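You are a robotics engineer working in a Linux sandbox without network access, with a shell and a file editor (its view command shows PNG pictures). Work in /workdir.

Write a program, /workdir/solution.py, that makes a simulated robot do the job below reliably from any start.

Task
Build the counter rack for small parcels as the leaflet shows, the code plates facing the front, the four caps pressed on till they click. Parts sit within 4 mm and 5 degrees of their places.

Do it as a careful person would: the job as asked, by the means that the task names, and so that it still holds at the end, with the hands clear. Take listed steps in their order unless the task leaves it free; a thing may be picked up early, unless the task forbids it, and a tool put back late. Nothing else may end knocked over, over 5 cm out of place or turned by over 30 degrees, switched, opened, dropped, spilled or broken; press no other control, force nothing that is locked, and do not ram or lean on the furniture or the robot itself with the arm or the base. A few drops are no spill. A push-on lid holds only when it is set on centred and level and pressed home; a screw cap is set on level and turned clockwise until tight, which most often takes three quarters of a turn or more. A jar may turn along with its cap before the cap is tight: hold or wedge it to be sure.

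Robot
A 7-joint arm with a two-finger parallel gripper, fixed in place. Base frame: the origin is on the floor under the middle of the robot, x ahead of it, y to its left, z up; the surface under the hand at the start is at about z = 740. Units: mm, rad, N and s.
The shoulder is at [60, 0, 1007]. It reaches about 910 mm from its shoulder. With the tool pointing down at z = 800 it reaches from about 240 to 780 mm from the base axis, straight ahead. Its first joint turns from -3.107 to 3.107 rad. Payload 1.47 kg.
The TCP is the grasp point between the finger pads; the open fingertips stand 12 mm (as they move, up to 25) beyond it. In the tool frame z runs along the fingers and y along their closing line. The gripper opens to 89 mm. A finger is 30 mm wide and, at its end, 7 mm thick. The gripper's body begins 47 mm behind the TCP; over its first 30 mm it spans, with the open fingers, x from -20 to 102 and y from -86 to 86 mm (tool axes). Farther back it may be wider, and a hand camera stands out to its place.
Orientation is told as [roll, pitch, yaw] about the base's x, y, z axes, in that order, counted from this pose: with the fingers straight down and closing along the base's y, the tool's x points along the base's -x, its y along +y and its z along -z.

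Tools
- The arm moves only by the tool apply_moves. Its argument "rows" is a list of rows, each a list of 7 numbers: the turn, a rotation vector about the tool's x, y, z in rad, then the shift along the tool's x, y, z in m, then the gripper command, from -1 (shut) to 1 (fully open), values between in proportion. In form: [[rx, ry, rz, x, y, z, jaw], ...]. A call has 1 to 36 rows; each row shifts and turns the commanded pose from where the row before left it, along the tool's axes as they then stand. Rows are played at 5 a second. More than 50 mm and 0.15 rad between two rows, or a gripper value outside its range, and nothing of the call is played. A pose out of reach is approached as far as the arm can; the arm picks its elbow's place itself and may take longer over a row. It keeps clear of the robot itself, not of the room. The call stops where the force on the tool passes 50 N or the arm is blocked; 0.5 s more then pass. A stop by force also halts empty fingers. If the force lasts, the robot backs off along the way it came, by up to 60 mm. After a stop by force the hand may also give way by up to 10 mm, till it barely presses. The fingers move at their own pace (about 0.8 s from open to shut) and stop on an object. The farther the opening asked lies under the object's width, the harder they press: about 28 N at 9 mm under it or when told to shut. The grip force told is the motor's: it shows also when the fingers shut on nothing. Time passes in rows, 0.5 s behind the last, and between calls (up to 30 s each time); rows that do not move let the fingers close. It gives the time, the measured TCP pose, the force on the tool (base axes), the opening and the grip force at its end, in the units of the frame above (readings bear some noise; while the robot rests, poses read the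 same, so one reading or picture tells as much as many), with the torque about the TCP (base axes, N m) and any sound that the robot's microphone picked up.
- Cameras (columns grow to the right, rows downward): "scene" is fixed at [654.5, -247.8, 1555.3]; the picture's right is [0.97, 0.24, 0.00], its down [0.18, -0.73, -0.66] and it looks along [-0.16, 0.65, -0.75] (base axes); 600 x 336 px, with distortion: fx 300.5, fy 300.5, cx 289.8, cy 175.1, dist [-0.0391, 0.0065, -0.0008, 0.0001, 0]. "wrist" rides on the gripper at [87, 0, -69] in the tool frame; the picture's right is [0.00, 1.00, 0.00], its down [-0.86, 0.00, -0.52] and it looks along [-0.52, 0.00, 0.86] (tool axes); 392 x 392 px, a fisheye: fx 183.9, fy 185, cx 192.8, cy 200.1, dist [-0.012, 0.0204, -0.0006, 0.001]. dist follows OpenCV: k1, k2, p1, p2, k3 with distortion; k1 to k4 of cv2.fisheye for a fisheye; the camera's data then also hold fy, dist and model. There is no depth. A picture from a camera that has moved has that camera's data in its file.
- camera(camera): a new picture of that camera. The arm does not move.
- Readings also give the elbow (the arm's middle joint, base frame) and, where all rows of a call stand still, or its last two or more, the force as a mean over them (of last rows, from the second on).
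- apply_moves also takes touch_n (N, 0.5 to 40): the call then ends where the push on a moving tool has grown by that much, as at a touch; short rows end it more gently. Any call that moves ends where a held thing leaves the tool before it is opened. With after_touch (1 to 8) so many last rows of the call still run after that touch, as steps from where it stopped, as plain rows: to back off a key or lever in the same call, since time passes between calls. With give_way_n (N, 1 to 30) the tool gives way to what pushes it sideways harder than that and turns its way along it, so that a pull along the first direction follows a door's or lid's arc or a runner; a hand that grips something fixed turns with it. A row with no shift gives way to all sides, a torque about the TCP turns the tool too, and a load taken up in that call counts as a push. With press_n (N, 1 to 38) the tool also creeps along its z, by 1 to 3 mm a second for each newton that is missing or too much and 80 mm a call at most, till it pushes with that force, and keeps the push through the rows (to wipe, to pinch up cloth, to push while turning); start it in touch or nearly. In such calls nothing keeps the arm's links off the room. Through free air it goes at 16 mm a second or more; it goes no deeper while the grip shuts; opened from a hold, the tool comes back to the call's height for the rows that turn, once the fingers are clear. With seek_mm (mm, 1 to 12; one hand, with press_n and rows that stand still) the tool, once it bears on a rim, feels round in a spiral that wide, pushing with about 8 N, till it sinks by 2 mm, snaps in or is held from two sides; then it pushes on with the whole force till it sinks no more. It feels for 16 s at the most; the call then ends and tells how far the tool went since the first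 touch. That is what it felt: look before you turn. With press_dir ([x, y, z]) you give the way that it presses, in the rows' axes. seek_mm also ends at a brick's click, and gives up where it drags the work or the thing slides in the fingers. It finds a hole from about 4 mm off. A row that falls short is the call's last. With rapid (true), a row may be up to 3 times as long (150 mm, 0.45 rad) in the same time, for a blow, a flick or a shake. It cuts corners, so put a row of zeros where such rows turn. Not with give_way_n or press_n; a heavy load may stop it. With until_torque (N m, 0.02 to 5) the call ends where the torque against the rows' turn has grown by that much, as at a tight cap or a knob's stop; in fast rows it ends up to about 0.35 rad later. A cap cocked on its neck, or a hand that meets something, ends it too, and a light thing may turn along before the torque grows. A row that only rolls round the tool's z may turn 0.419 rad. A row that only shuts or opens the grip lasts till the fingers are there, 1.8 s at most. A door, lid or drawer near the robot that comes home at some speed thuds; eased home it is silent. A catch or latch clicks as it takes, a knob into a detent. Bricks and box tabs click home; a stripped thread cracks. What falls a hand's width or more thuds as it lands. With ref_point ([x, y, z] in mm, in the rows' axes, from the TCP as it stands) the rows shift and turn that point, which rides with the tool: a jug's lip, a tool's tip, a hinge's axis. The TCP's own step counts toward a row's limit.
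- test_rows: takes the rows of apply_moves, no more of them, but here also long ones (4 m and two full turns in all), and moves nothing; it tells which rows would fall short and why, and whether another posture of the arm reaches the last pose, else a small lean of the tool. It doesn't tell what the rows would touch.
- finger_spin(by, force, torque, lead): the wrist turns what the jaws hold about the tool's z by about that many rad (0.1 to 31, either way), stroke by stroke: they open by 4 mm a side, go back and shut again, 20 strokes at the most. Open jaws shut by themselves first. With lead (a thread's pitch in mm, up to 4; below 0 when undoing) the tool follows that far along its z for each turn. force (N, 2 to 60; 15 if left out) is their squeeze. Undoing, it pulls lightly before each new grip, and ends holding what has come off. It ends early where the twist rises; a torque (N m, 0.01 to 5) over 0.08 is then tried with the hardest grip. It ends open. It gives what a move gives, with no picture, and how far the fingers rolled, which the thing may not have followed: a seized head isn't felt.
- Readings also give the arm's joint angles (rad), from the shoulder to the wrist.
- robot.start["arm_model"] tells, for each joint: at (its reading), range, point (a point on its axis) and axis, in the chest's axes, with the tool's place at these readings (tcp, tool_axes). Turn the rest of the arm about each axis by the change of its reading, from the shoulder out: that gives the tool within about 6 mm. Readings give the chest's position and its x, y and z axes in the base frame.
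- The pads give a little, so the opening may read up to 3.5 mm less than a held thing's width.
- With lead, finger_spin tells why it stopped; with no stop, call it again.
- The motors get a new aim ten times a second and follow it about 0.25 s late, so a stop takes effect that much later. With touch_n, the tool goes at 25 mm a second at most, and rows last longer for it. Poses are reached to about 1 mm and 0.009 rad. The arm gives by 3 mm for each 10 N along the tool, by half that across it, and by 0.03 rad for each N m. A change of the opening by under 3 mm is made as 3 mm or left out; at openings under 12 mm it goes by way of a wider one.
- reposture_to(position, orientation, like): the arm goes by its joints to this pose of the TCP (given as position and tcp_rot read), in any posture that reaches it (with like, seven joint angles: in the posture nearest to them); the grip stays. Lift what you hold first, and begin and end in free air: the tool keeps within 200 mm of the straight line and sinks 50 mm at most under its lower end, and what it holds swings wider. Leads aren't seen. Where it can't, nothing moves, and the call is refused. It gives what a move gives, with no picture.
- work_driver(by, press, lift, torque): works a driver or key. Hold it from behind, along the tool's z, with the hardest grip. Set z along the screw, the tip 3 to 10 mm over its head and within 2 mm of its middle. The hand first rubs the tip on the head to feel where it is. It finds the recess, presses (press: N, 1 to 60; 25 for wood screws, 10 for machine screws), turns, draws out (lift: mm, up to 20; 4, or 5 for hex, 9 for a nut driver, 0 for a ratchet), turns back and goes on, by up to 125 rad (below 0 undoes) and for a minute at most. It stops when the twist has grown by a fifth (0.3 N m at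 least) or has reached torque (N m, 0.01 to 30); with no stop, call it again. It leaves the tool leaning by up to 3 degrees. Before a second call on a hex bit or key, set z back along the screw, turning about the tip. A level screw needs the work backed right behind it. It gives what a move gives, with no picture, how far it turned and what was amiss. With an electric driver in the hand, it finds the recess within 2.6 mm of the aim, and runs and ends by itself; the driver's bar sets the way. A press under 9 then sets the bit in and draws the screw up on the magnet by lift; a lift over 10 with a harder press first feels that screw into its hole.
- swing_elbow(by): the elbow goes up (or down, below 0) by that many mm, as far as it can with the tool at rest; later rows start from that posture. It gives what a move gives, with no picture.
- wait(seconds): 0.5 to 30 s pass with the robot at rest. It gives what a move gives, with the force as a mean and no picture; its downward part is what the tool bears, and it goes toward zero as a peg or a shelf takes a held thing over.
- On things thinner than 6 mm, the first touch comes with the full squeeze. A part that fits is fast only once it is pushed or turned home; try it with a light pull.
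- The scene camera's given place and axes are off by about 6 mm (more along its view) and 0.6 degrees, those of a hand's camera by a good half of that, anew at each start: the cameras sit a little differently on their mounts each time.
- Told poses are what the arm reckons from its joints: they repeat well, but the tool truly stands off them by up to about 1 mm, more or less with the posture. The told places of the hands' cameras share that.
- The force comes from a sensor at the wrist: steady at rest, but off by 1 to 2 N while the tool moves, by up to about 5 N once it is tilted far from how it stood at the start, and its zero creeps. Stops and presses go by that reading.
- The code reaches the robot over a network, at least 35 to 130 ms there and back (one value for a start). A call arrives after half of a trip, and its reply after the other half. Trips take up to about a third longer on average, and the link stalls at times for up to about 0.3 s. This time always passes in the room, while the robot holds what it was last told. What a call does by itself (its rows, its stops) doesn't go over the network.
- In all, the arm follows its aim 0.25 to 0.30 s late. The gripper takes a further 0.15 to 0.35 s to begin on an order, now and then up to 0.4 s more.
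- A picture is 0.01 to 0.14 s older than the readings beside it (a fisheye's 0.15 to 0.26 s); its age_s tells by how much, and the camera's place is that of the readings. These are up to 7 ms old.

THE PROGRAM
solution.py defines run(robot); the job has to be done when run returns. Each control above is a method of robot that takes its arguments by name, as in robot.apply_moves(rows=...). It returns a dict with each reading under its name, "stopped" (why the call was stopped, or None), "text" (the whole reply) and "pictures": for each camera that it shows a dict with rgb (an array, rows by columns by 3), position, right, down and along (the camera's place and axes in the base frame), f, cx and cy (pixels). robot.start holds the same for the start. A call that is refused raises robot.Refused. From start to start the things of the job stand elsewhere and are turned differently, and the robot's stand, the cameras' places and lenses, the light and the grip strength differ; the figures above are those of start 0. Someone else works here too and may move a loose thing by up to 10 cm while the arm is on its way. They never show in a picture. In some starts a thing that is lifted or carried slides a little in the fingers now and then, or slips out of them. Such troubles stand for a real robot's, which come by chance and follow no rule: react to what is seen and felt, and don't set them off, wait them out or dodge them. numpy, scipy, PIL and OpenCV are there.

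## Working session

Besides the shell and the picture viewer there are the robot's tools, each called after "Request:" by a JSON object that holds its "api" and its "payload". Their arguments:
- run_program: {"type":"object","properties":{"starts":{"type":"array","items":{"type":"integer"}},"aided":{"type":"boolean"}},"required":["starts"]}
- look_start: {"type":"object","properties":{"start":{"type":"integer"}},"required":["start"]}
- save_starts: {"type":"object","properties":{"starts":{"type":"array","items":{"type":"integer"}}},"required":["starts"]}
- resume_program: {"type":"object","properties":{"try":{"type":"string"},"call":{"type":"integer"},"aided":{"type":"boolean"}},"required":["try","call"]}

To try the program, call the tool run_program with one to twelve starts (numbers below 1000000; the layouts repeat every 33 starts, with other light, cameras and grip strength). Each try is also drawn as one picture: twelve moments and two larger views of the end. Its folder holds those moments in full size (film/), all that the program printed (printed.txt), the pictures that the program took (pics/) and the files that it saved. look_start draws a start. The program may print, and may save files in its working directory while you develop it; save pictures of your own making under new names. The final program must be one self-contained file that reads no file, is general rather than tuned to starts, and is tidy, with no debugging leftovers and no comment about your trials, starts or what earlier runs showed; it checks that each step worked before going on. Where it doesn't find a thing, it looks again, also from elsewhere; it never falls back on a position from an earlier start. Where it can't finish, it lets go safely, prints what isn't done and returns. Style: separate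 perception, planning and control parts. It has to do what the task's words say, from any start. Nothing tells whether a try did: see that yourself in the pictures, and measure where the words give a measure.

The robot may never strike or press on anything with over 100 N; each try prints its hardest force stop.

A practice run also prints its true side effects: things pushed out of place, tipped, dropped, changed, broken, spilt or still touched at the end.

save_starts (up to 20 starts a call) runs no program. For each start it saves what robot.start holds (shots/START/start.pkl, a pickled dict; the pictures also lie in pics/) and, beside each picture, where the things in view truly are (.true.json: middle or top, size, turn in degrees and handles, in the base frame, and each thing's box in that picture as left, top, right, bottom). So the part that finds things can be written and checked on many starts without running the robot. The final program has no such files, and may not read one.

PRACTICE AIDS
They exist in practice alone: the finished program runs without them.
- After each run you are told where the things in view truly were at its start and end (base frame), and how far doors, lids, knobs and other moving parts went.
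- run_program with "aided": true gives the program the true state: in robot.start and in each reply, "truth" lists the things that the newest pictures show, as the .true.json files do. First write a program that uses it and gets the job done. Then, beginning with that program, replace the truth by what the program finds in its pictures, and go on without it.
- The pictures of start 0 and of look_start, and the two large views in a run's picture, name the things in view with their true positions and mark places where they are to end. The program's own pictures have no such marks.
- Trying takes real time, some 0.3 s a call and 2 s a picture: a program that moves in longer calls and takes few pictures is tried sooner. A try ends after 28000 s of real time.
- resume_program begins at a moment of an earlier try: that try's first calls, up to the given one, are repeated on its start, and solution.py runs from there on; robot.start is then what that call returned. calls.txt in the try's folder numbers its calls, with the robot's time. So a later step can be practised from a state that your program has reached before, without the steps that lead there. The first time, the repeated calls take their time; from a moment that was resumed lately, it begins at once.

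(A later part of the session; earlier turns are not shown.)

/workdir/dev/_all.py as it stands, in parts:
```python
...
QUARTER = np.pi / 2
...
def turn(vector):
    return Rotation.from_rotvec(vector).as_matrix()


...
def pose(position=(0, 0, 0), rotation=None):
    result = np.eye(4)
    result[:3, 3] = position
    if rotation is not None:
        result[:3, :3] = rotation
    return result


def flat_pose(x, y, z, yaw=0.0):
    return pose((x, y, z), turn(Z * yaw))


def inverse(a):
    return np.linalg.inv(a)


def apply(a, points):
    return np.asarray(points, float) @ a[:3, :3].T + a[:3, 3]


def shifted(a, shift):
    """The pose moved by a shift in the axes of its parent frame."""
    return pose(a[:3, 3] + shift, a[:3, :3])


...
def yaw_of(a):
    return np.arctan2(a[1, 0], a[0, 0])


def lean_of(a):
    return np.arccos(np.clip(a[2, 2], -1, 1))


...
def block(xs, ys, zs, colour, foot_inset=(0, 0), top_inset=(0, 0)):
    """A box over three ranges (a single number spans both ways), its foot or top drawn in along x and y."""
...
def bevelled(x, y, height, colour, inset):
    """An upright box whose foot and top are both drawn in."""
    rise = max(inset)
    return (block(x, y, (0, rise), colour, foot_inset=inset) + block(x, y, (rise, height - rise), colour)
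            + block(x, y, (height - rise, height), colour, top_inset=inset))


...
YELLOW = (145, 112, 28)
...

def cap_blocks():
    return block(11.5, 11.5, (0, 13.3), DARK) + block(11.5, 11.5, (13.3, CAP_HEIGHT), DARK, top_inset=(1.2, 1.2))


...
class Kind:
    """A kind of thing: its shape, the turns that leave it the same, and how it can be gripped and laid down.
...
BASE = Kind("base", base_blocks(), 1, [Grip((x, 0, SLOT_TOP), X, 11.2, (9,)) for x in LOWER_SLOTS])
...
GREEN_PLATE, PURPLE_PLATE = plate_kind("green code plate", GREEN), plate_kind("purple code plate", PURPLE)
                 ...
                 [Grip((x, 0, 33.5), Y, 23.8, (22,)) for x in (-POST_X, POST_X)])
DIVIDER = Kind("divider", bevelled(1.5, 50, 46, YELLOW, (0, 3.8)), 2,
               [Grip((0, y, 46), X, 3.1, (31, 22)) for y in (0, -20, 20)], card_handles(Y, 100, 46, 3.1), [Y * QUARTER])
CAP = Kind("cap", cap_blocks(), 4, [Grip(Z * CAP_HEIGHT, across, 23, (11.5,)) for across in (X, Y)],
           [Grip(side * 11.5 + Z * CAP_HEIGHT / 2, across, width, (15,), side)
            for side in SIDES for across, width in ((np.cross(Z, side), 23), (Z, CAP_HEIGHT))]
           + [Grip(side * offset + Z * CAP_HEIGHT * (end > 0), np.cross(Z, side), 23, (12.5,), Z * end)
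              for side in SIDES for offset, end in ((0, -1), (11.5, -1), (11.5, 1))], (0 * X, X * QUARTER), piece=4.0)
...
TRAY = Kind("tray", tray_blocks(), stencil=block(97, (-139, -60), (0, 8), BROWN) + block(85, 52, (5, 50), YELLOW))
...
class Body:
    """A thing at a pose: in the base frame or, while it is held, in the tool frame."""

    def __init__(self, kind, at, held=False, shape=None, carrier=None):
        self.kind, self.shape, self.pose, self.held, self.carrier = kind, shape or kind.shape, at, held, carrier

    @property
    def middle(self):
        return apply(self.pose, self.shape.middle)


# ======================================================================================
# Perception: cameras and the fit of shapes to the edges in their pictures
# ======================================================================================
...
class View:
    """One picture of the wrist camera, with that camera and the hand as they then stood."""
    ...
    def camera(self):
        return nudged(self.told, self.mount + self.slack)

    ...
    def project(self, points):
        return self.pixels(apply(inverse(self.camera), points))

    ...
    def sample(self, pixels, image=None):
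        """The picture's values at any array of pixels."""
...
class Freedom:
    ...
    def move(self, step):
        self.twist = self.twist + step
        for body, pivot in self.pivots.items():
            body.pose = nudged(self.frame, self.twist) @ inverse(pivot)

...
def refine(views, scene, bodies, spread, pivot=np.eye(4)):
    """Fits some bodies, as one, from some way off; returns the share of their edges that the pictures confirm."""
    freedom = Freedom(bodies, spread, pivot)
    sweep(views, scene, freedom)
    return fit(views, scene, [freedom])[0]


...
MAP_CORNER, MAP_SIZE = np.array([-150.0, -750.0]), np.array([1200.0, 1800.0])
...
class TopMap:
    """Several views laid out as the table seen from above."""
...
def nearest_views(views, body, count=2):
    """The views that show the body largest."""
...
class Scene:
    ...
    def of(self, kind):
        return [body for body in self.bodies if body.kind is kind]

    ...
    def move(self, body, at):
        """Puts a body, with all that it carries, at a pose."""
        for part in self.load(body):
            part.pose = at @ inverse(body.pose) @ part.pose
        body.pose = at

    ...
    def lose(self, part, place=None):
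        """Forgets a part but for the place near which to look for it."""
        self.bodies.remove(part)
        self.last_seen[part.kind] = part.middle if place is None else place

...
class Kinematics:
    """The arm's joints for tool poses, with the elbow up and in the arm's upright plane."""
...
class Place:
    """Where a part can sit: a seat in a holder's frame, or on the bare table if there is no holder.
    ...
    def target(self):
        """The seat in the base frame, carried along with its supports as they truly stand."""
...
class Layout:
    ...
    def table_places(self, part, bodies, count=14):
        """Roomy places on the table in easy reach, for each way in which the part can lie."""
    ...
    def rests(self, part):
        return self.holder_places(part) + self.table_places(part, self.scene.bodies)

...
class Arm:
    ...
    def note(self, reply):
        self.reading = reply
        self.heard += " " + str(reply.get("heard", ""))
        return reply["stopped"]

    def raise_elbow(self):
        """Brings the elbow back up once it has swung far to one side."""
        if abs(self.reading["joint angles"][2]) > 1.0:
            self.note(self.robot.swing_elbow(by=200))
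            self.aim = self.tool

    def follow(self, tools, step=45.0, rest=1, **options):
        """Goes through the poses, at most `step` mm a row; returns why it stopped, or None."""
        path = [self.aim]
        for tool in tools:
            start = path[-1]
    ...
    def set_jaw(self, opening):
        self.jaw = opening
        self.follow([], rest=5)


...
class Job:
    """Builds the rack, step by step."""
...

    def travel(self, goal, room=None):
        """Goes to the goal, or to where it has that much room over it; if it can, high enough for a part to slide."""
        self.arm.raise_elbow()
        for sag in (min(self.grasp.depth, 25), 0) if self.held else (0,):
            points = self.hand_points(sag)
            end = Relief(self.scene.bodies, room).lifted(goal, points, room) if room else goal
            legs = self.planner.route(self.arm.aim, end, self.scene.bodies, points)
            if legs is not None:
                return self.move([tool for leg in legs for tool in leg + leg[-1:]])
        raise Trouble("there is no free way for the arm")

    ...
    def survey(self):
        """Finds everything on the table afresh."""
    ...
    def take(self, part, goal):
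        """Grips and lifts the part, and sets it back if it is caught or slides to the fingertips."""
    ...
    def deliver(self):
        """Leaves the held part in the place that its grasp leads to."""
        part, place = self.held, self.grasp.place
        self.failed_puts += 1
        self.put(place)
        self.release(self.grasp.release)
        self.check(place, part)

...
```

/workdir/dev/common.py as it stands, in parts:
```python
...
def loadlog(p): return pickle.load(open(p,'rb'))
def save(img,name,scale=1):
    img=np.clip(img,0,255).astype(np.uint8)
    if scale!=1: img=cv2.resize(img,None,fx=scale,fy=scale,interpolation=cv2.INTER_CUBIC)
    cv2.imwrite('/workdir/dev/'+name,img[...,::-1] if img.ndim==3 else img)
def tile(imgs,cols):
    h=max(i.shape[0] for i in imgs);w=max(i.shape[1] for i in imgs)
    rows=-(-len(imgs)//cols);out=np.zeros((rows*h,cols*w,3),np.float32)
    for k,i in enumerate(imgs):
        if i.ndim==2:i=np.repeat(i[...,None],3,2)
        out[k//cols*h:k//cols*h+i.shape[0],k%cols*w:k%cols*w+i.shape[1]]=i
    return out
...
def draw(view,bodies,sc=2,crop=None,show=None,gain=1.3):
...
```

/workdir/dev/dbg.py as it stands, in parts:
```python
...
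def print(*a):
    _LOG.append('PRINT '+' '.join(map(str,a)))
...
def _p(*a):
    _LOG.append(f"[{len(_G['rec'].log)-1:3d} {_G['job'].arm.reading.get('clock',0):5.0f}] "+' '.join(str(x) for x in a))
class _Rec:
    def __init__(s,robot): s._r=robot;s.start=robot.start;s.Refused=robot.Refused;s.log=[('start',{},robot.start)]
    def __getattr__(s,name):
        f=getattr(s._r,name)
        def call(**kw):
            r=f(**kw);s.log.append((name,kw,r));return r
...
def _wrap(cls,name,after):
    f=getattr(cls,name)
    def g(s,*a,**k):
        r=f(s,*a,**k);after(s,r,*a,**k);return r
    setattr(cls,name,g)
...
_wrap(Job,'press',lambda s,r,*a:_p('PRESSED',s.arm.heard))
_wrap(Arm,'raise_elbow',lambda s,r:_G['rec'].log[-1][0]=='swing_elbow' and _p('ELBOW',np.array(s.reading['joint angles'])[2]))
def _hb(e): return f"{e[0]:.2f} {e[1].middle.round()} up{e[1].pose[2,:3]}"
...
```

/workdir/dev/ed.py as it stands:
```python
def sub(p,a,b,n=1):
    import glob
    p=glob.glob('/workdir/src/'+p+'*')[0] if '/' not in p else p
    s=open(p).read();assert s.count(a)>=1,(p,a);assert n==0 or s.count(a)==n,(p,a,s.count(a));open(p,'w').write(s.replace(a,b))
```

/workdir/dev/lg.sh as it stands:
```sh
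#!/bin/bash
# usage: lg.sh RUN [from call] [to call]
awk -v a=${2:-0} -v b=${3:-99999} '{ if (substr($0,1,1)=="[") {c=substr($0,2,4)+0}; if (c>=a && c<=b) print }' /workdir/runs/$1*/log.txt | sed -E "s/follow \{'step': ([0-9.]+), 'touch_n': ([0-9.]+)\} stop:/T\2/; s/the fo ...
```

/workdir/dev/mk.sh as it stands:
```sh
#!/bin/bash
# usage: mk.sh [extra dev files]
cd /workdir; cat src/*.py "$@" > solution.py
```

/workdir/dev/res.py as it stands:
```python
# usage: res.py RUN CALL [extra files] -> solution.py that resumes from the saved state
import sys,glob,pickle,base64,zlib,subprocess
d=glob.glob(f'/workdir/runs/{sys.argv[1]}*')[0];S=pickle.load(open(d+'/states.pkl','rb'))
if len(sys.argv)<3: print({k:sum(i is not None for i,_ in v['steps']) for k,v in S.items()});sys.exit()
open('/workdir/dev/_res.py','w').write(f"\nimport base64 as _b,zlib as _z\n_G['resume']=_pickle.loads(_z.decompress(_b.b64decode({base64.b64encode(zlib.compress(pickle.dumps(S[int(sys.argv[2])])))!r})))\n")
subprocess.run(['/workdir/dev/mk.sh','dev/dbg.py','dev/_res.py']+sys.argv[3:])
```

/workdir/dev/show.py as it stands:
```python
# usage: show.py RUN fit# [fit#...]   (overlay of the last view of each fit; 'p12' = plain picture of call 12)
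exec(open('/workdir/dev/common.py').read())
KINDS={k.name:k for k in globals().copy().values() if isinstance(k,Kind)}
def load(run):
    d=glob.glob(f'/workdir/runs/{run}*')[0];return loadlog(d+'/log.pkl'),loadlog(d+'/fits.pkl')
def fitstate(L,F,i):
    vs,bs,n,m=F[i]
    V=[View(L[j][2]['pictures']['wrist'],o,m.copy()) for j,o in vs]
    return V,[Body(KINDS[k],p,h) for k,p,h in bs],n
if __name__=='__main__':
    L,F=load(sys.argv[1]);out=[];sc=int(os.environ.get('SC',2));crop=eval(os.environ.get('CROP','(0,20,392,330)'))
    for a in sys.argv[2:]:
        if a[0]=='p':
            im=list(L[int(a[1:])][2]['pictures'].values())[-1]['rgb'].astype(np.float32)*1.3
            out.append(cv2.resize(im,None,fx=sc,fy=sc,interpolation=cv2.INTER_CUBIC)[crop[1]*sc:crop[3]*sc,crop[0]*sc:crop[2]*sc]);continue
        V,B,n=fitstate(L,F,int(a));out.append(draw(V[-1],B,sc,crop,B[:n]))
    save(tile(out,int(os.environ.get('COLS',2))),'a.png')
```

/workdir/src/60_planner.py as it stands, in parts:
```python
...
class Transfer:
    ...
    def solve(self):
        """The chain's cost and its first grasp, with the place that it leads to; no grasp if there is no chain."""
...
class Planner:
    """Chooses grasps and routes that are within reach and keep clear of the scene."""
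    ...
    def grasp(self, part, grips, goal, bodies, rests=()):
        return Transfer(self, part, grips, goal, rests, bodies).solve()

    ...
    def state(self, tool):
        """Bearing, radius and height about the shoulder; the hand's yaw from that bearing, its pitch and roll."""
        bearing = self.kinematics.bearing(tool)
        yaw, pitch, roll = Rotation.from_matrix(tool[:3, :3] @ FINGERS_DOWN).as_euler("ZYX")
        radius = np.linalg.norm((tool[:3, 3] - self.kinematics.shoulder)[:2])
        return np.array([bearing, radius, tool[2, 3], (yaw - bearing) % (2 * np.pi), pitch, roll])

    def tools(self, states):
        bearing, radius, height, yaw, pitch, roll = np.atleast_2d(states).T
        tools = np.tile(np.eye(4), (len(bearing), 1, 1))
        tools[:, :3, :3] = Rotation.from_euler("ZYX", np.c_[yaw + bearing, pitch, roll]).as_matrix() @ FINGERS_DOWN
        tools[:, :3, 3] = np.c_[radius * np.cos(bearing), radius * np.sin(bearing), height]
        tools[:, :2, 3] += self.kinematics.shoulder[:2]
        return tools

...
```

```bash
cd /workdir && python - <<'E'
p='/workdir/dev/dbg.py';s=open(p).read()
s=s.replace("""    def __init__(s,robot): s._r=robot;s.start=robot.start;s.Refused=robot.Refused;s.log=[('start',{},robot.start)]""",
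"""    def __init__(s,robot):
        s._r=robot;s.start=dict(robot.start);s.Refused=robot.Refused
        if 'wrist' not in s.start.get('pictures',{}):s.start['pictures']=robot.camera(camera='wrist')['pictures']
        s.log=[('start',{},s.start)]""")
open(p,'w').write(s)
E
python dev/res.py 021_start8 422
```

```text
(no output)
```

Request:
{"api": "resume_program", "payload": {"try": "021_start8", "call": 422}}

```text
start 8: the program ran to its end; ended at 1392 s after 257 calls; force stops 0; side effects: none; picture: runs/023_start8/film.png
truly, at the start (base frame, mm): rack base middle [549.0, 387.0, 762.0], turned -43.0 degrees; rack post middle [378.0, 609.0, 833.0], turned -45.0 degrees; rack post middle [415.0, 572.0, 833.0], turned -45.0 degrees; rack post middle [339.0, 569.0, 833.0], turned -45.0 degrees; rack post middle [375.0, 532.0, 833.0], turned -45.0 degrees; front beam middle [350.0, 221.0, 753.0], turned -35.0 degrees; rear beam middle [362.0, 338.0, 753.0], turned 142.0 degrees; shelf panel middle [214.0, 489.0, 764.0], turned 45.0 degrees; wire back middle [210.0, 641.0, 766.0], turned 34.0 degrees; shelf divider middle [663.0, 242.0, 768.0], turned -45.0 degrees; shelf divider middle [692.0, 214.0, 768.0], turned -45.0 degrees; shelf divider middle [720.0, 185.0, 768.0], turned -45.0 degrees; shelf divider middle [748.0, 157.0, 768.0], turned -45.0 degrees; shelf divider middle [776.0, 129.0, 768.0], turned -45.0 degrees; code plate middle [602.0, 141.0, 763.0], turned -45.0 degrees; code plate middle [675.0, 67.0, 763.0], turned -45.0 degrees
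truly, at the end (base frame, mm): rack base middle [540.0, 376.0, 762.0], turned -43.0 degrees; rack post middle [673.0, 336.0, 843.0], turned -43.0 degrees; rack post middle [490.0, 506.0, 843.0], turned -43.0 degrees; rack post middle [589.0, 245.0, 843.0], turned -43.0 degrees; rack post middle [406.0, 416.0, 843.0], turned -43.0 degrees; front beam middle [496.0, 329.0, 853.0], turned -43.0 degrees; rear beam middle [581.0, 421.0, 853.0], turned 137.0 degrees; shelf panel middle [540.0, 375.0, 865.0], turned -43.0 degrees; wire back middle [582.0, 422.0, 892.0], turned -43.0 degrees; shelf divider middle [499.0, 414.0, 779.0], turned -43.0 degrees; shelf divider middle [540.0, 377.0, 779.0], turned -43.0 degrees; shelf divider middle [580.0, 337.0, 779.0], turned -43.0 degrees; shelf divider middle [512.0, 401.0, 887.0], turned -43.0 degrees; shelf divider middle [568.0, 350.0, 887.0], turned -43.0 degrees; code plate middle [489.0, 322.0, 774.0], turned -43.0 degrees; code plate middle [491.0, 323.0, 861.0], turned -43.0 degrees
seated 19 calls 257 cpu 198 troubles ['cap cannot be gripped where it is', 'cap cannot be gripped where it is', 'cap cannot be gripped where it is', 'cap cannot be gripped where it is', 'cap cannot be gripped where it is', 'cap cannot be gripped where it is', 'cap cannot be gripped where it is', 'cap cannot be gripped where it is', 'cap does not go into its place', 'slid cap 3', 'slid cap -4', 'cap does not go into its place']
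```

```bash
cd /workdir && W=200 dev/lg.sh 023_start8 | grep -v "T3\|T4\|T5\|PRINT\|SURVEY\|fit#.*base\|fit#.* post" | head -90
```

```text
[ 4 845] ELBOW -0.703
[ 12 855] hunt#0 cap r 220 0.54 [699. 449. 817.] up[ 0.6 -0.4 0.7]; 0.50 [703. 446. 811.] up[-0.7 0.6 0.4]; 0.49 [705. 448. 814.] up[ 0.5 -0.5 0.7]
[ 20 886] hunt#1 cap r 38 0.50 [697. 448. 812.] up[-0.1 0.7 -0.7]; 0.48 [700. 450. 817.] up[ 0.7 -0.4 0.6]; 0.46 [699. 447. 810.] up[ 0.1 0.1 -1. ]
[ 20 886] EXAMINED 0.50 [697. 448. 812.] up[-0.1 0.7 -0.7]
[ 20 886] mount (-1.3 0.4 -3.4 | -0.3 0 0.2) offset [ 0.6 0.7 -0.1]
[ 20 886] TROUBLE the cap cannot be gripped where it is
[ 32 917] TROUBLE the cap cannot be gripped where it is
[ 43 941] TROUBLE the cap cannot be gripped where it is
[ 54 966] TROUBLE the cap cannot be gripped where it is
[ 65 991] TROUBLE the cap cannot be gripped where it is
[ 76 1016] TROUBLE the cap cannot be gripped where it is
[ 87 1040] TROUBLE the cap cannot be gripped where it is
[ 98 1066] TROUBLE the cap cannot be gripped where it is
[109 1091] hunt#2 cap r 220 0.23 [486. 453. 773.] up[-0.6 -0.1 -0.8]; 0.22 [491. 453. 768.] up[-0.6 -0.1 -0.8]; 0.21 [495. 454. 761.] up[ 0.1 -0.5 -0.9]
[117 1122] hunt#3 cap r 2000 0.85 [682. 228. 756.] up[ 0.9 -0.3 0.4]; 0.78 [680. 229. 758.] up[-0.4 0.8 -0.5]; 0.74 [682. 228. 756.] up[0.7 0. 0.7]
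[126 1153] hunt#4 cap r 38 0.92 [682. 229. 758.] up[ 0.2 -0. 1. ]; 0.92 [683. 228. 755.] up[ 0.7 -0.2 0.7]; 0.91 [685. 226. 756.] up[-0.5 0.7 -0.5]
[126 1153] EXAMINED 0.93 [682. 229. 758.] up[ 0.2 -0. 1. ]
[128 1168] fit#0 cap 0.61 (-1.2 -0.1 0 | 0 0 -1.1);
[128 1168] GRASP cap at [ 0. 0. 14.5] out [0. 0. 1.] w 23 tilt -20 slant 9 depth 11.5 open 45 -> step
[132 1175] T10 None left (-0.3 0.5 -0.5 | 0.1 -0.1 0.1) F [ 0.4 0.4 -0.1] w 23.2 
[133 1175] fit#1 held cap slid 0.1 tell 0.44 (0 0 0 | 0 0 0)
[133 1175] TOOK cap w 23.2 F [ 0.4 0.4 -0.1] q [0. 1.]
[136 1188] fit#4 held cap slid -1.2 tell 0.43 (-1.1 0 -0.8 | 0 0 0)
[139 1192] fit#7 held cap slid -1.5 tell 0.21 (-1.2 0 -1.1 | 0 0 0)
[141 1196] LOWER cap False height 18.6 q [ 0.3 -1.6] 
[144 1199] fit#10 held cap slid -1.9 tell 0.34 (-1.5 0 -1.5 | 0 0.1 0)
[146 1203] LOWER cap False height 20.6 q [ 0.3 -1.6] 
[149 1205] fit#13 held cap slid -0.1 tell 0.33 (0 0 0 | 0 0 0)
[151 1209] LOWER cap False height 20.7 q [ 0.3 -1.6] 
[154 1211] fit#16 held cap slid 0 tell 0.35 (0 0 0 | 0 0 0)
[156 1215] LOWER cap False height 20.7 q [ 0.3 -1.6] 
[159 1218] fit#19 held cap slid 0 tell 0.34 (0 0 0 | 0 0 0)
[161 1222] LOWER cap False height 21.0 q [ 0.3 -1.6] 
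[164 1224] fit#22 held cap slid 1.4 tell 0.21 (1.1 0 1.0 | 0 0 0)
[166 1229] LOWER cap False height 18.6 q [ 0.3 -1.6] 
[167 1230] TROUBLE the cap does not go into its place
[181 1264] fit#25 held cap SLID 3.0 tell 0.39 (0.5 -0.1 3.0 | 0 0.4 0)
[184 1268] fit#28 held cap SLID -4.0 tell 0.36 (-1.6 0 -3.7 | 0 1.4 0)
[186 1272] LOWER cap False height 19.8 q [ 0.6 -1.6] 
[189 1275] fit#31 held cap slid -0.1 tell 0.45 (-0.1 0 -0.1 | 0 0 0)
[191 1279] LOWER cap False height 19.9 q [ 0.6 -1.6] 
[194 1281] fit#34 held cap slid -0.1 tell 0.38 (0 0 0 | 0 0 0)
[196 1285] LOWER cap False height 19.6 q [ 0.6 -1.6] 
[199 1288] fit#37 held cap slid 0 tell 0.38 (0 0 0 | 0 0 0)
[201 1292] LOWER cap False height 19.7 q [ 0.6 -1.5] 
[204 1294] fit#40 held cap slid 0 tell 0.44 (0 0 -0.1 | 0 0 0)
[206 1298] LOWER cap False height 20.3 q [ 0.6 -1.5] 
[209 1301] fit#43 held cap slid 0 tell 0.40 (0 0 0 | 0 0 0)
[211 1305] LOWER cap False height 19.5 q [ 0.5 -1.6] 
[212 1306] TROUBLE the cap does not go into its place
[225 1338] ELBOW 0.74
[227 1341] fit#44 held cap slid 2.9 tell 0.36 (2.7 0 2.1 | 0 0 0)
[230 1344] fit#45 held cap slid -1.0 tell 0.17 (-0.8 0 -0.8 | 0 0 0)
[232 1346] LOWER cap False height 8.1 q [0.7 1.1] 
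[235 1350] fit#46 cap 0.72 (4.6 -0.4 0 | 0 0 0);
[237 1355] fit#47 cap 0.70 (0.7 0.7 0 | 0 0 -0.3);
[237 1355] GRASP cap at [ 0. 0. 14.5] out [0. 0. 1.] w 23 tilt 10 slant 10 depth 11.5 open 45 -> step
[241 1361] T10 None left (0 0.3 -0.5 | 0 0.1 0.1) F [ 0.6 0.7 -0.1] w 23.2 
[242 1361] fit#48 held cap slid -0.5 tell 0.78 (-0.7 0 -0.6 | 0 0 0)
[242 1361] TOOK cap w 23.2 F [ 0.6 0.7 -0.1] q [ 0.9 -0.1]
[244 1368] fit#51 held cap slid 0 tell 0.69 (0 0 0 | 0 0 0)
[247 1372] fit#54 held cap slid -0.1 tell 0.65 (0.1 0 0 | 0 0 0)
[250 1382] T22 row 13(6.3 -0.1 -24.3 | -0.4 0.5 -0.1) F [-0.6 0.1 1.6] w 23.2 snap
[250 1382] LOWER cap True height 0.1 q [ 0.7 -0.1] snap
[253 1386] SEATED cap (0.2 -1.2 1.4 | 0.1 0 0.1)
```

View /workdir/runs/023_start8/film.png

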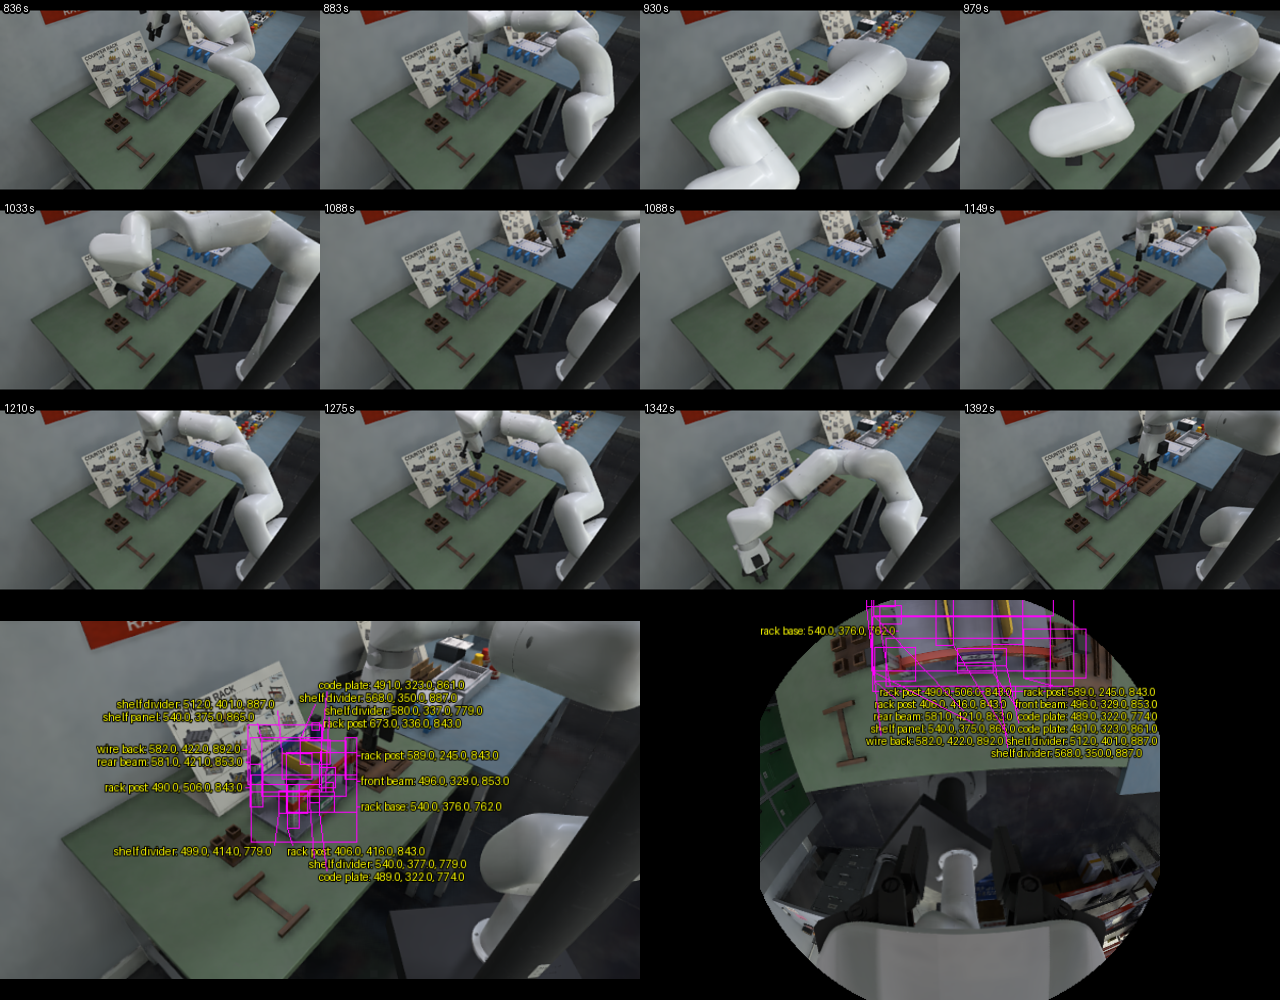

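```bash
cd /workdir && python dev/res.py 021_start8 | cut -c1-200; cat > dev/x2.py <<'E'

def _exp(s):
    a=s.arm
    def topple(part,ang):
        place=[p for p in s.layout.table_places(Body(CAP,part.pose),s.scene.bodies) if lean_of(p.seat)<0.1][0]
        goal=Place(part.kind,None,flat_pose(*place.seat[:3,3],yaw_of(part.pose)))
        s.take(part,goal)
        at=goal.target@s.grasp.symmetry@inverse(part.pose)
        s.travel(shifted(at,Z*40))
        s.move([shifted(at,Z*6)@pose(Z*40)@pose(rotation=turn(X*ang))@pose(-Z*40)])
        a.set_jaw(88);s.held=None;s.move([shifted(a.aim,Z*80)])
        s.scene.lose(part,goal.target[:3,3]);s.survey()
    topple([b for b in s.scene.of(DIVIDER) if b.carrier is not s.base][-1],0.6)
    topple(s.scene.of(PURPLE_PLATE)[0],0.6)
    for cap,vec in zip(s.scene.of(CAP),(X*QUARTER,X*np.pi)):
        p=[p for p in s.layout.table_places(cap,s.scene.bodies) if lean_of(p.seat)<0.1][0]
        R=p.seat[:3,:3]@turn(vec);goal=Place(CAP,None,pose(np.r_[p.seat[:2,3],740+(11.5 if vec[0]<2 else 7.25)],R)@pose(-CAP.shape.middle))
        for _ in range(4):
            s.grasp=None
            s.plan=lambda part,g:s.planner.grasp(part,CAP.grips+CAP.handles,g,s.scene.bodies,s.layout.rests(part))[1]
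            s.take(cap,goal);s.deliver()
            if s.grasp.place is goal:break
        s.scene.lose(cap);s.survey()
def _b(s):
    try:_exp(s)
    except Trouble as e:_p('END',e)
Job.build=_b
E
python - <<'E'
import sys; sys.path.insert(0,'/workdir/dev')
from ed import sub
sub('80','FOUND_MERIT = 0.5','FOUND_MERIT = 0.7')
E
python dev/res.py 021_start8 286 dev/x2.py
```

```text
{48: 1, 65: 2, 76: 2, 112: 2, 149: 3, 167: 4, 184: 5, 201: 6, 218: 7, 235: 8, 252: 9, 269: 10, 286: 11, 303: 12, 320: 13, 337: 14, 355: 15, 374: 16, 392: 17, 411: 18, 422: 18, 423: 18, 424: 18, 425: 1
```

Request:
{"api": "resume_program", "payload": {"try": "021_start8", "call": 286}}

```text
start 8: the program ran to its end; ended at 697 s after 53 calls; force stops 0; side effects: none; picture: runs/024_start8/film.png
truly, at the start (base frame, mm): rack base middle [549.0, 387.0, 762.0], turned -43.0 degrees; rack post middle [378.0, 609.0, 833.0], turned -45.0 degrees; rack post middle [415.0, 572.0, 833.0], turned -45.0 degrees; rack post middle [339.0, 569.0, 833.0], turned -45.0 degrees; rack post middle [375.0, 532.0, 833.0], turned -45.0 degrees; front beam middle [350.0, 221.0, 753.0], turned -35.0 degrees; rear beam middle [362.0, 338.0, 753.0], turned 142.0 degrees; shelf panel middle [214.0, 489.0, 764.0], turned 45.0 degrees; wire back middle [210.0, 641.0, 766.0], turned 34.0 degrees; shelf divider middle [663.0, 242.0, 768.0], turned -45.0 degrees; shelf divider middle [692.0, 214.0, 768.0], turned -45.0 degrees; shelf divider middle [720.0, 185.0, 768.0], turned -45.0 degrees; shelf divider middle [748.0, 157.0, 768.0], turned -45.0 degrees; shelf divider middle [776.0, 129.0, 768.0], turned -45.0 degrees; code plate middle [602.0, 141.0, 763.0], turned -45.0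 degrees; code plate middle [675.0, 67.0, 763.0], turned -45.0 degrees
truly, at the end (base frame, mm): rack base middle [540.0, 376.0, 762.0], turned -43.0 degrees; rack post middle [673.0, 336.0, 843.0], turned -43.0 degrees; rack post middle [490.0, 507.0, 843.0], turned -43.0 degrees; rack post middle [589.0, 246.0, 843.0], turned -43.0 degrees; rack post middle [406.0, 416.0, 843.0], turned -43.0 degrees; front beam middle [496.0, 329.0, 853.0], turned -43.0 degrees; rear beam middle [581.0, 420.0, 853.0], turned 137.0 degrees; shelf panel middle [540.0, 375.0, 865.0], turned -43.0 degrees; wire back middle [210.0, 641.0, 766.0], turned 34.0 degrees; shelf divider middle [499.0, 414.0, 779.0], turned -43.0 degrees; shelf divider middle [540.0, 377.0, 779.0], turned -43.0 degrees; shelf divider middle [580.0, 337.0, 779.0], turned -43.0 degrees; shelf divider middle [748.0, 157.0, 768.0], turned -45.0 degrees; shelf divider middle [503.0, 177.0, 741.0], turned 98.0 degrees; code plate middle [489.0, 322.0, 774.0], turned -43.0 degrees; code plate middle [676.0, 67.0, 763.0], turned -45.0 degrees
seated 11 calls 54 cpu 23 troubles ['slid purple code plate 15', 'purple code plate slid in the fingers']
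```

```bash
cd /workdir && W=200 dev/lg.sh 024_start8 | grep -v "T3\|T4\|T5\|PRINT\|SURVEY\|fit#.*base\|fit#.* post" | head -40; grep camera runs/024_start8/calls.txt | cut -d' ' -f1 | tr '\n' ' '
```

```text
[ 2 582] fit#0 divider 0.47 (-1.8 -0.6 0 | 0.1 -0.5 0);
[ 2 582] GRASP divider at [ 0. 0. 46.] out [0. 0. 1.] w 3.1 tilt 10 slant 10 depth 31 open 25 -> table[490. 190. 740.] up[0. 0. 1.]
[ 6 590] T10 None left (0 0.1 -0.6 | -0.1 0 -0.1) F [ 0.4 0.3 -0.5] w 2.9 
[ 7 590] fit#1 held divider slid 0.1 tell 0.54 (0.6 -0.1 0.2 | 0 0 -0.1)
[ 7 590] TOOK divider w 2.9 F [ 0.4 0.3 -0.5] q [ 0.3 -0.5]
[ 15 612] ELBOW 2.443
[ 18 615] ELBOW 2.564
[ 21 619] ELBOW 2.628
[ 24 622] ELBOW 2.632
[ 26 625] hunt#0 divider r 220 1.20 [505. 178. 745.] up[-1. 0. 0.]; 1.20 [505. 178. 745.] up[-1. 0. -0.]; 1.19 [505. 178. 746.] up[-1. 0. -0.]
[ 27 640] ELBOW 2.63
[ 30 646] ELBOW 2.231
[ 33 652] ELBOW 2.627
[ 36 658] ELBOW 2.587
[ 38 661] hunt#1 divider r 75 1.46 [504. 179. 746.] up[-1. -0. 0.]; 1.46 [504. 179. 746.] up[-1. -0. -0.]; 1.46 [504. 179. 746.] up[-1. -0. 0.]
[ 38 661] EXAMINED 1.46 [504. 179. 746.] up[-1. -0. 0.]
[ 38 661] mount (-1.3 0.4 -3.4 | -0.3 0 0.2) offset [ 0.6 0.5 -0.1]
[ 39 669] ELBOW 2.536
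[ 41 676] fit#2 purple code plate 0.72 (-0.8 -0.4 0 | 0.1 -0.1 0);
[ 41 676] GRASP purple code plate at [ 0. 0. 36.] out [0. 0. 1.] w 3.9 tilt 0 slant 0 depth 22 open 26 -> table[430. 250. 740.] up[0. 0. 1.]
[ 45 683] T10 None left (0.1 0.4 0.2 | 0 0 0.1) F [0.3 0.1 0.1] w 4.1 
[ 46 683] fit#3 held purple code plate SLID 15.3 tell 0.31 (0.3 0.1 15.3 | 0 0.1 0)
[ 49 689] TROUBLE the purple code plate slid in the fingers
[ 49 689] END the purple code plate slid in the fingers
[ 52 692] ELBOW 2.824
3 5 7 9 11 13 15 17 19 22 24 31 33 38 40 43 48 50 55 57 60 65 67 72 78 80 82 84 86 88 90 92 94 96 101 103 106 111 114 116 118 120 122 124 126 128 130 133 138 141 144 149 151 156 158 161 167 169 174 176 179 184 186 191 193 196 201 203 208 210 213 218 220 225 227 230 235 237 242 244 247 252 254 259 261 264 269 271 276 278 281 286 288 293 300 303 306 309 312 315 318 321 324 327 332 
```

```bash
cd /workdir && python - <<'E'
exec(open('/workdir/dev/common.py').read())
L=loadlog('runs/024_start8/log.pkl')
for i,(n,k,r) in enumerate(L):
    if 'position' in r and 7<i<42: print(i,n[:5],len(k.get('rows',[])),np.round(r['position']),np.round(r['tcp_rot'],1),np.round(r['joint angles'],1),np.round(r['elbow']),r.get('stopped'))
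print([i for i,l in enumerate(L) if l[0]=='camera'])
print(L[0][2]['arm_model']['range'])
E
```

```text
8 apply 22 [489. 190. 823.] [-0.   0.2 -2.4] [-0.1  0.2  0.5  2.4 -0.   0.5 -0.4] [ 156.   13. 1289.] None
9 apply 6 [506. 174. 782.] [-0.6  0.2 -2.4] [-0.5  0.6  0.7  2.   0.3  0.9 -0.9] [ 254.  -59. 1225.] None
10 apply 5 [506. 174. 782.] [-0.6  0.2 -2.4] [-0.5  0.6  0.7  2.   0.3  0.9 -0.9] [ 254.  -60. 1225.] None
11 apply 3 [506. 175. 862.] [-0.6  0.2 -2.4] [-0.5  0.4  0.7  2.   0.4  1.1 -0.9] [ 215.  -48. 1257.] None
12 apply 36 [ 533. -159. 1033.] [-0.1  0.5  1.4] [-1.8 -0.6  1.4  1.9  0.1  1.1  1.3] [ 150.  139. 1255.] None
13 apply 7 [ 519. -202. 1047.] [0.  0.5 1.1] [-2.2 -0.7  1.6  1.7  0.2  1.4  1.5] [ 209.  124. 1233.] None
15 swing 0 [ 519. -202. 1046.] [-0.   0.5  1.1] [-2.7 -0.2  2.4  1.7 -0.4  1.4  1.9] [ 165.   13. 1285.] None
16 apply 9 [ 556.   57. 1046.] [0.  0.5 1.6] [-2.3 -0.2  2.6  1.7 -0.4  1.5  1.9] [ 146.   58. 1286.] None
18 swing 0 [ 556.   56. 1046.] [0.  0.5 1.6] [-2.3 -0.2  2.6  1.7 -0.4  1.5  1.9] [ 146.   57. 1286.] None
19 apply 9 [ 461.  297. 1047.] [-0.   0.5  2.1] [-1.8 -0.2  2.6  1.7 -0.4  1.5  1.9] [ 108.   89. 1287.] None
21 swing 0 [ 461.  297. 1047.] [0.  0.5 2.1] [-1.8 -0.2  2.6  1.7 -0.4  1.5  1.9] [ 108.   89. 1287.] None
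22 apply 9 [ 274.  451. 1047.] [-0.   0.5  2.6] [-1.3 -0.2  2.6  1.7 -0.4  1.5  1.9] [  60.  100. 1287.] None
24 swing 0 [ 274.  451. 1047.] [-0.   0.5  2.6] [-1.3 -0.2  2.6  1.7 -0.4  1.5  1.9] [  60.  100. 1287.] None
25 apply 9 [  39.  501. 1048.] [-0.   0.5  3.1] [-0.8 -0.2  2.6  1.7 -0.4  1.5  1.9] [  12.   91. 1286.] None
27 swing 0 [  38.  501. 1048.] [-0.   0.5  3.1] [-0.8 -0.2  2.6  1.7 -0.4  1.5  1.9] [  12.   91. 1286.] None
28 apply 23 [504. 178. 838.] [0.  0.  1.2] [-1.8 -0.4  2.1  2.2  0.5  0.8  2. ] [ 133.  126. 1267.] None
30 swing 0 [504. 178. 838.] [0.  0.  1.2] [-1.9 -0.3  2.2  2.2  0.4  0.8  2. ] [ 139.  109. 1272.] None
31 apply 21 [504. 177. 846.] [0.  0.  2.7] [-1.9 -0.3  2.3  2.2  0.3  0.8  0.6] [ 139.   95. 1278.] None
33 swing 0 [504. 177. 846.] [0.  0.  2.7] [-2.3 -0.2  2.6  2.2  0.2  0.8  0.7] [ 149.   68. 1283.] None
34 apply 19 [505. 177. 905.] [-0.  0. -2.] [-2.2 -0.1  2.6  2.1  0.1  0.9 -0.9] [ 129.   45. 1293.] None
36 swing 0 [505. 177. 906.] [-0.  0. -2.] [-2.2 -0.1  2.6  2.1  0.1  0.9 -0.9] [ 129.   45. 1293.] None
37 apply 14 [504. 177. 907.] [ 0.   0.  -0.5] [-2.2 -0.1  2.5  2.1  0.1  0.9 -2.4] [ 128.   46. 1293.] None
39 swing 0 [504. 177. 907.] [ 0.   0.  -0.5] [-2.2 -0.1  2.5  2.1  0.1  0.9 -2.4] [ 128.   46. 1293.] None
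40 apply 32 [679.  67. 852.] [ 0.  -0.   2.4] [-2.4 -0.9  2.2  1.5  0.7  1.2  0.5] [ 266.  134. 1174.] None
[2, 7, 14, 17, 20, 23, 26, 29, 32, 35, 38, 41, 46]
[[-3.05433, 3.05433], [-2.02458, 2.05949], [-3.05433, 3.05433], [-0.05236, 3.15905], [-3.05433, 3.05433], [-1.65806, 3.10669], [-3.05433, 3.05433]]
```

```bash
cd /workdir && cat > dev/hv.py <<'E'
# usage: hv.py RUN hunt# [k]  -> crops round the found part in each view, plain above and overlaid below
exec(open('/workdir/dev/show.py').read().split("if __name__")[0])
def hunt_state(run,i):
    d=glob.glob(f'/workdir/runs/{run}*')[0];L=loadlog(d+'/log.pkl');H=loadlog(d+'/hunts.pkl')[i];m=H['mount'].copy()
    V=[View(L[j][2]['pictures']['wrist'],o,m) for j,o in H['views']]
    shape=(MAP_SIZE[::-1]/TopMap.CELL).astype(int)
    return H,V,[Body(KINDS[k],p,h) for k,p,h in H['bodies']],np.unpackbits(H['table'])[:shape.prod()].reshape(shape)
def crops(V,B,part,size=330,over=True,gain=1.5):
    a,b=[],[]
    for v in V:
        px=v.project(apply(part.pose,part.shape.corners.reshape(-1,3)));c=(px.min(0)+px.max(0))/2;h=int(max(np.ptp(px,axis=0).max()*.62,14))
        x,y=(int(np.clip(t-h,0,392-2*h)) for t in c);sc=max(1,int(np.ceil(size/(2*h))))
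        a.append(cv2.resize(draw(v,B,sc,(x,y,x+2*h,y+2*h),[],gain),(size,size),interpolation=cv2.INTER_AREA))
        if over:b.append(cv2.resize(draw(v,B+[part],sc,(x,y,x+2*h,y+2*h),[part],gain),(size,size),interpolation=cv2.INTER_AREA))
    return a+b
if __name__=='__main__':
    out=[]
    for i in sys.argv[2:]:
        H,V,B,T=hunt_state(sys.argv[1],int(i));part=Body(KINDS[H['kind']],H.get('final',H['found'][0][1]))
        out+=crops(nearest_views(V,part,4),B,part,int(os.environ.get('S',330)),os.environ.get('O','1')=='1',float(os.environ.get('G',1.5)))
    save(tile(out,4),'a.png')
E
S=420 python dev/hv.py 024_start8 1
```

```text
(no output)
```

View /workdir/dev/a.png

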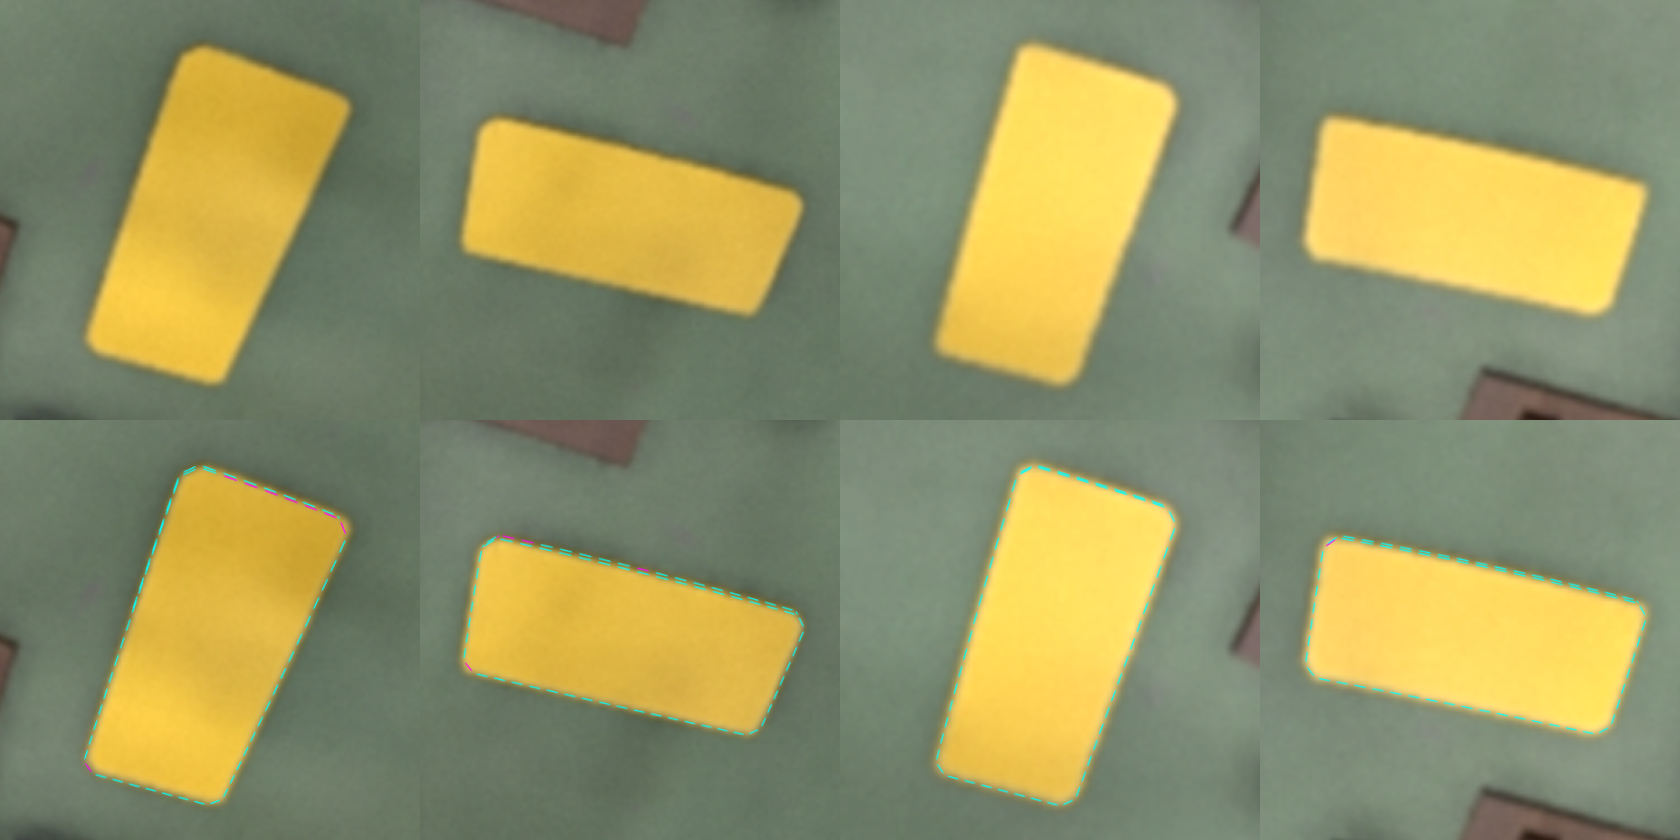

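```bash
cd /workdir && cat > dev/q.py <<'E'
exec(open('/workdir/dev/hv.py').read().split("if __name__=='__main__':\n    out")[0])
H,V,B,T=hunt_state('024_start8',1);part=Body(DIVIDER,H['final'])
print('part z axis',part.pose[:3,2])
out=[]
for v in V[:4]:
    g=np.stack(np.meshgrid([1.5],np.arange(-55,55,.2),np.arange(-5,51,.2),indexing='ij'),-1)[0];g[...,0]*=np.sign(part.pose[2,0])
    out.append(v.sample(v.project(apply(part.pose,g)))*1.3)
save(tile(out,4),'a.png')
H0,V0,B0,T=hunt_state('024_start8',0)
for v in V0+V[:4]:
    for k in (BASE,TRAY):
        b=Body(k,[x for x in B if x.kind is k][0].pose);p=b.pose
        s=refine([v],[x for x in B if x.kind is not k],[b],(3,3,3,1e-4,1e-4,.005));print(k.name,round(s,2),(b.pose-p)[:3,3],end='   ')
    print()
E
python dev/q.py
```

```text
part z axis [ 0.77 -0.64  0.  ]
base 0.0 [ 0.  0. -0.]   tray 0.36 [-0.07  0.06  0.01]   
base 0.5 [0.04 0.97 1.05]   tray 0.46 [-0.77 -0.33  3.38]   
base 0.35 [-1.11  0.27  0.43]   tray 0.66 [-1.9   1.41  4.63]   
base 0.35 [1.28 0.96 1.06]   tray 0.64 [0.01 0.12 0.97]   
base 0.59 [0.86 0.72 1.08]   tray 0.57 [-0.16  0.12 -0.3 ]   
base 0.53 [-3.99 -1.5   4.38]   tray 0.79 [-3.97  2.04  3.68]   
base 0.56 [-1.78  0.94  3.82]   tray 0.54 [-2.08  2.67  4.27]   
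base 0.53 [-1.44  1.23  1.54]   tray 0.66 [-1.4   2.82  4.71]   
base 0.44 [-1.44  0.84  2.39]   tray 0.75 [-3.59  1.77  5.62]   
```

View /workdir/dev/a.png

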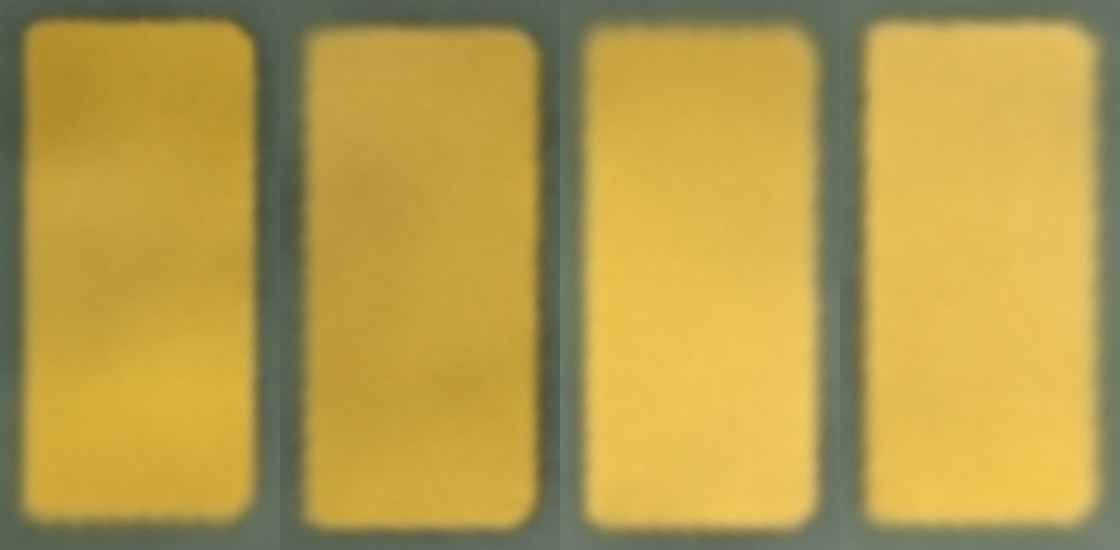

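```bash
cd /workdir && python - <<'E'
import sys; sys.path.insert(0,'/workdir/dev')
from ed import sub
sub('70','''    def raise_elbow(self):
        """Brings the elbow back up once it has swung far to one side."""
        if abs(self.reading["joint angles"][2]) > 1.0:
            self.note(self.robot.swing_elbow(by=200))
            self.aim = self.tool
''','''    def raise_elbow(self):
        self.note(self.robot.swing_elbow(by=200))
        self.aim = self.tool

    def take_posture(self, joints):
        """Goes over to other joint angles that give the same tool pose."""
        self.note(self.robot.reposture_to(position=self.reading["position"], orientation=self.reading["tcp_rot"],
                                          like=joints.tolist()))
        self.aim = self.tool
''')
sub('70','''    @property
    def force(self):''','''    @property
    def twist(self):
        """How far the upper arm is turned from its usual posture, in which the arm reckons best."""
        return abs(self.reading["joint angles"][2])

    @property
    def force(self):''')
sub('80','''    def travel(self, goal, room=None):
        """Goes to the goal, or to where it has that much room over it; if it can, high enough for a part to slide."""
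        self.arm.raise_elbow()
''','''    def straighten(self):
        """Brings the elbow back up if it has swung aside, and turns the shoulder back in free air if it has turned over."""
        arm, planner = self.arm, self.planner
        if arm.twist > 1.0:
            arm.raise_elbow()
        if arm.twist > 1.4:
            self.go_to(planner.tools([planner.state(arm.aim)[0], 360, 1090, np.pi, 0, 0])[0], 100)
            arm.take_posture(planner.kinematics.solve([arm.aim])[0][0])

    def travel(self, goal, room=None):
        """Goes to the goal so that the arm arrives in its usual posture."""
        for _ in range(2):
            self.straighten()
            self.go_to(goal, room)
            if self.arm.twist < 1.4:
                break

    def go_to(self, goal, room):
        """Goes to the goal, or to where it has that much room over it; if it can, high enough for a part to slide."""
''')
sub('20','''DIVIDER = Kind("divider", bevelled(1.5, 50, 46, YELLOW, (0, 3.8)), 2,
               [Grip''','''DIVIDER = Kind("divider", divider_blocks(), 2,
               [Grip''')
sub('20','''def cap_blocks():''','''def divider_blocks():
    return (block(1.5, 50, (0, 1.5), YELLOW, foot_inset=(0, 1.5)) + block(1.5, 50, (1.5, 42), YELLOW)
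            + block(1.5, 50, (42, 46), YELLOW, top_inset=(0, 4)))


def cap_blocks():''')
p='/workdir/dev/dbg.py';s=open(p).read()
s=s.replace("""_wrap(Arm,'raise_elbow',lambda s,r:_G['rec'].log[-1][0]=='swing_elbow' and _p('ELBOW',np.array(s.reading['joint angles'])[2]))""",
"""_wrap(Arm,'raise_elbow',lambda s,r:_p('ELBOW',np.array(s.reading['joint angles'])[2]))
_wrap(Arm,'take_posture',lambda s,r,j:(_p('POSTURE',np.array(s.reading['joint angles']),s.reading['stopped']),_G.setdefault('troubles',[]).append('posture')))""")
open(p,'w').write(s)
E
cat > dev/q.py <<'E'
exec(open('/workdir/dev/common.py').read())
L=loadlog('runs/021_start8/log.pkl');P=Planner(Kinematics(L[0][2]))
for r in (320,360,400,440):
    print(r,[np.round(P.kinematics.solve(P.tools([0.5,r,z,np.pi,0,0]))[0][0][1],2) for z in (800,900,1000,1090,1150)],P.kinematics.solve(P.tools([0.5,r,1150,np.pi,0,0]))[2])
E
python dev/q.py; dev/mk.sh dev/dbg.py
```

```text
320 [np.float64(-0.16), np.float64(-0.43), np.float64(-0.54), np.float64(-0.53), np.float64(-0.49)] [189.14]
360 [np.float64(-0.03), np.float64(-0.28), np.float64(-0.39), np.float64(-0.4), np.float64(-0.36)] [166.71]
400 [np.float64(0.08), np.float64(-0.14), np.float64(-0.25), np.float64(-0.26), np.float64(-0.23)] [142.11]
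440 [np.float64(0.19), np.float64(-0.01), np.float64(-0.12), np.float64(-0.13), np.float64(-0.09)] [115.65]
```

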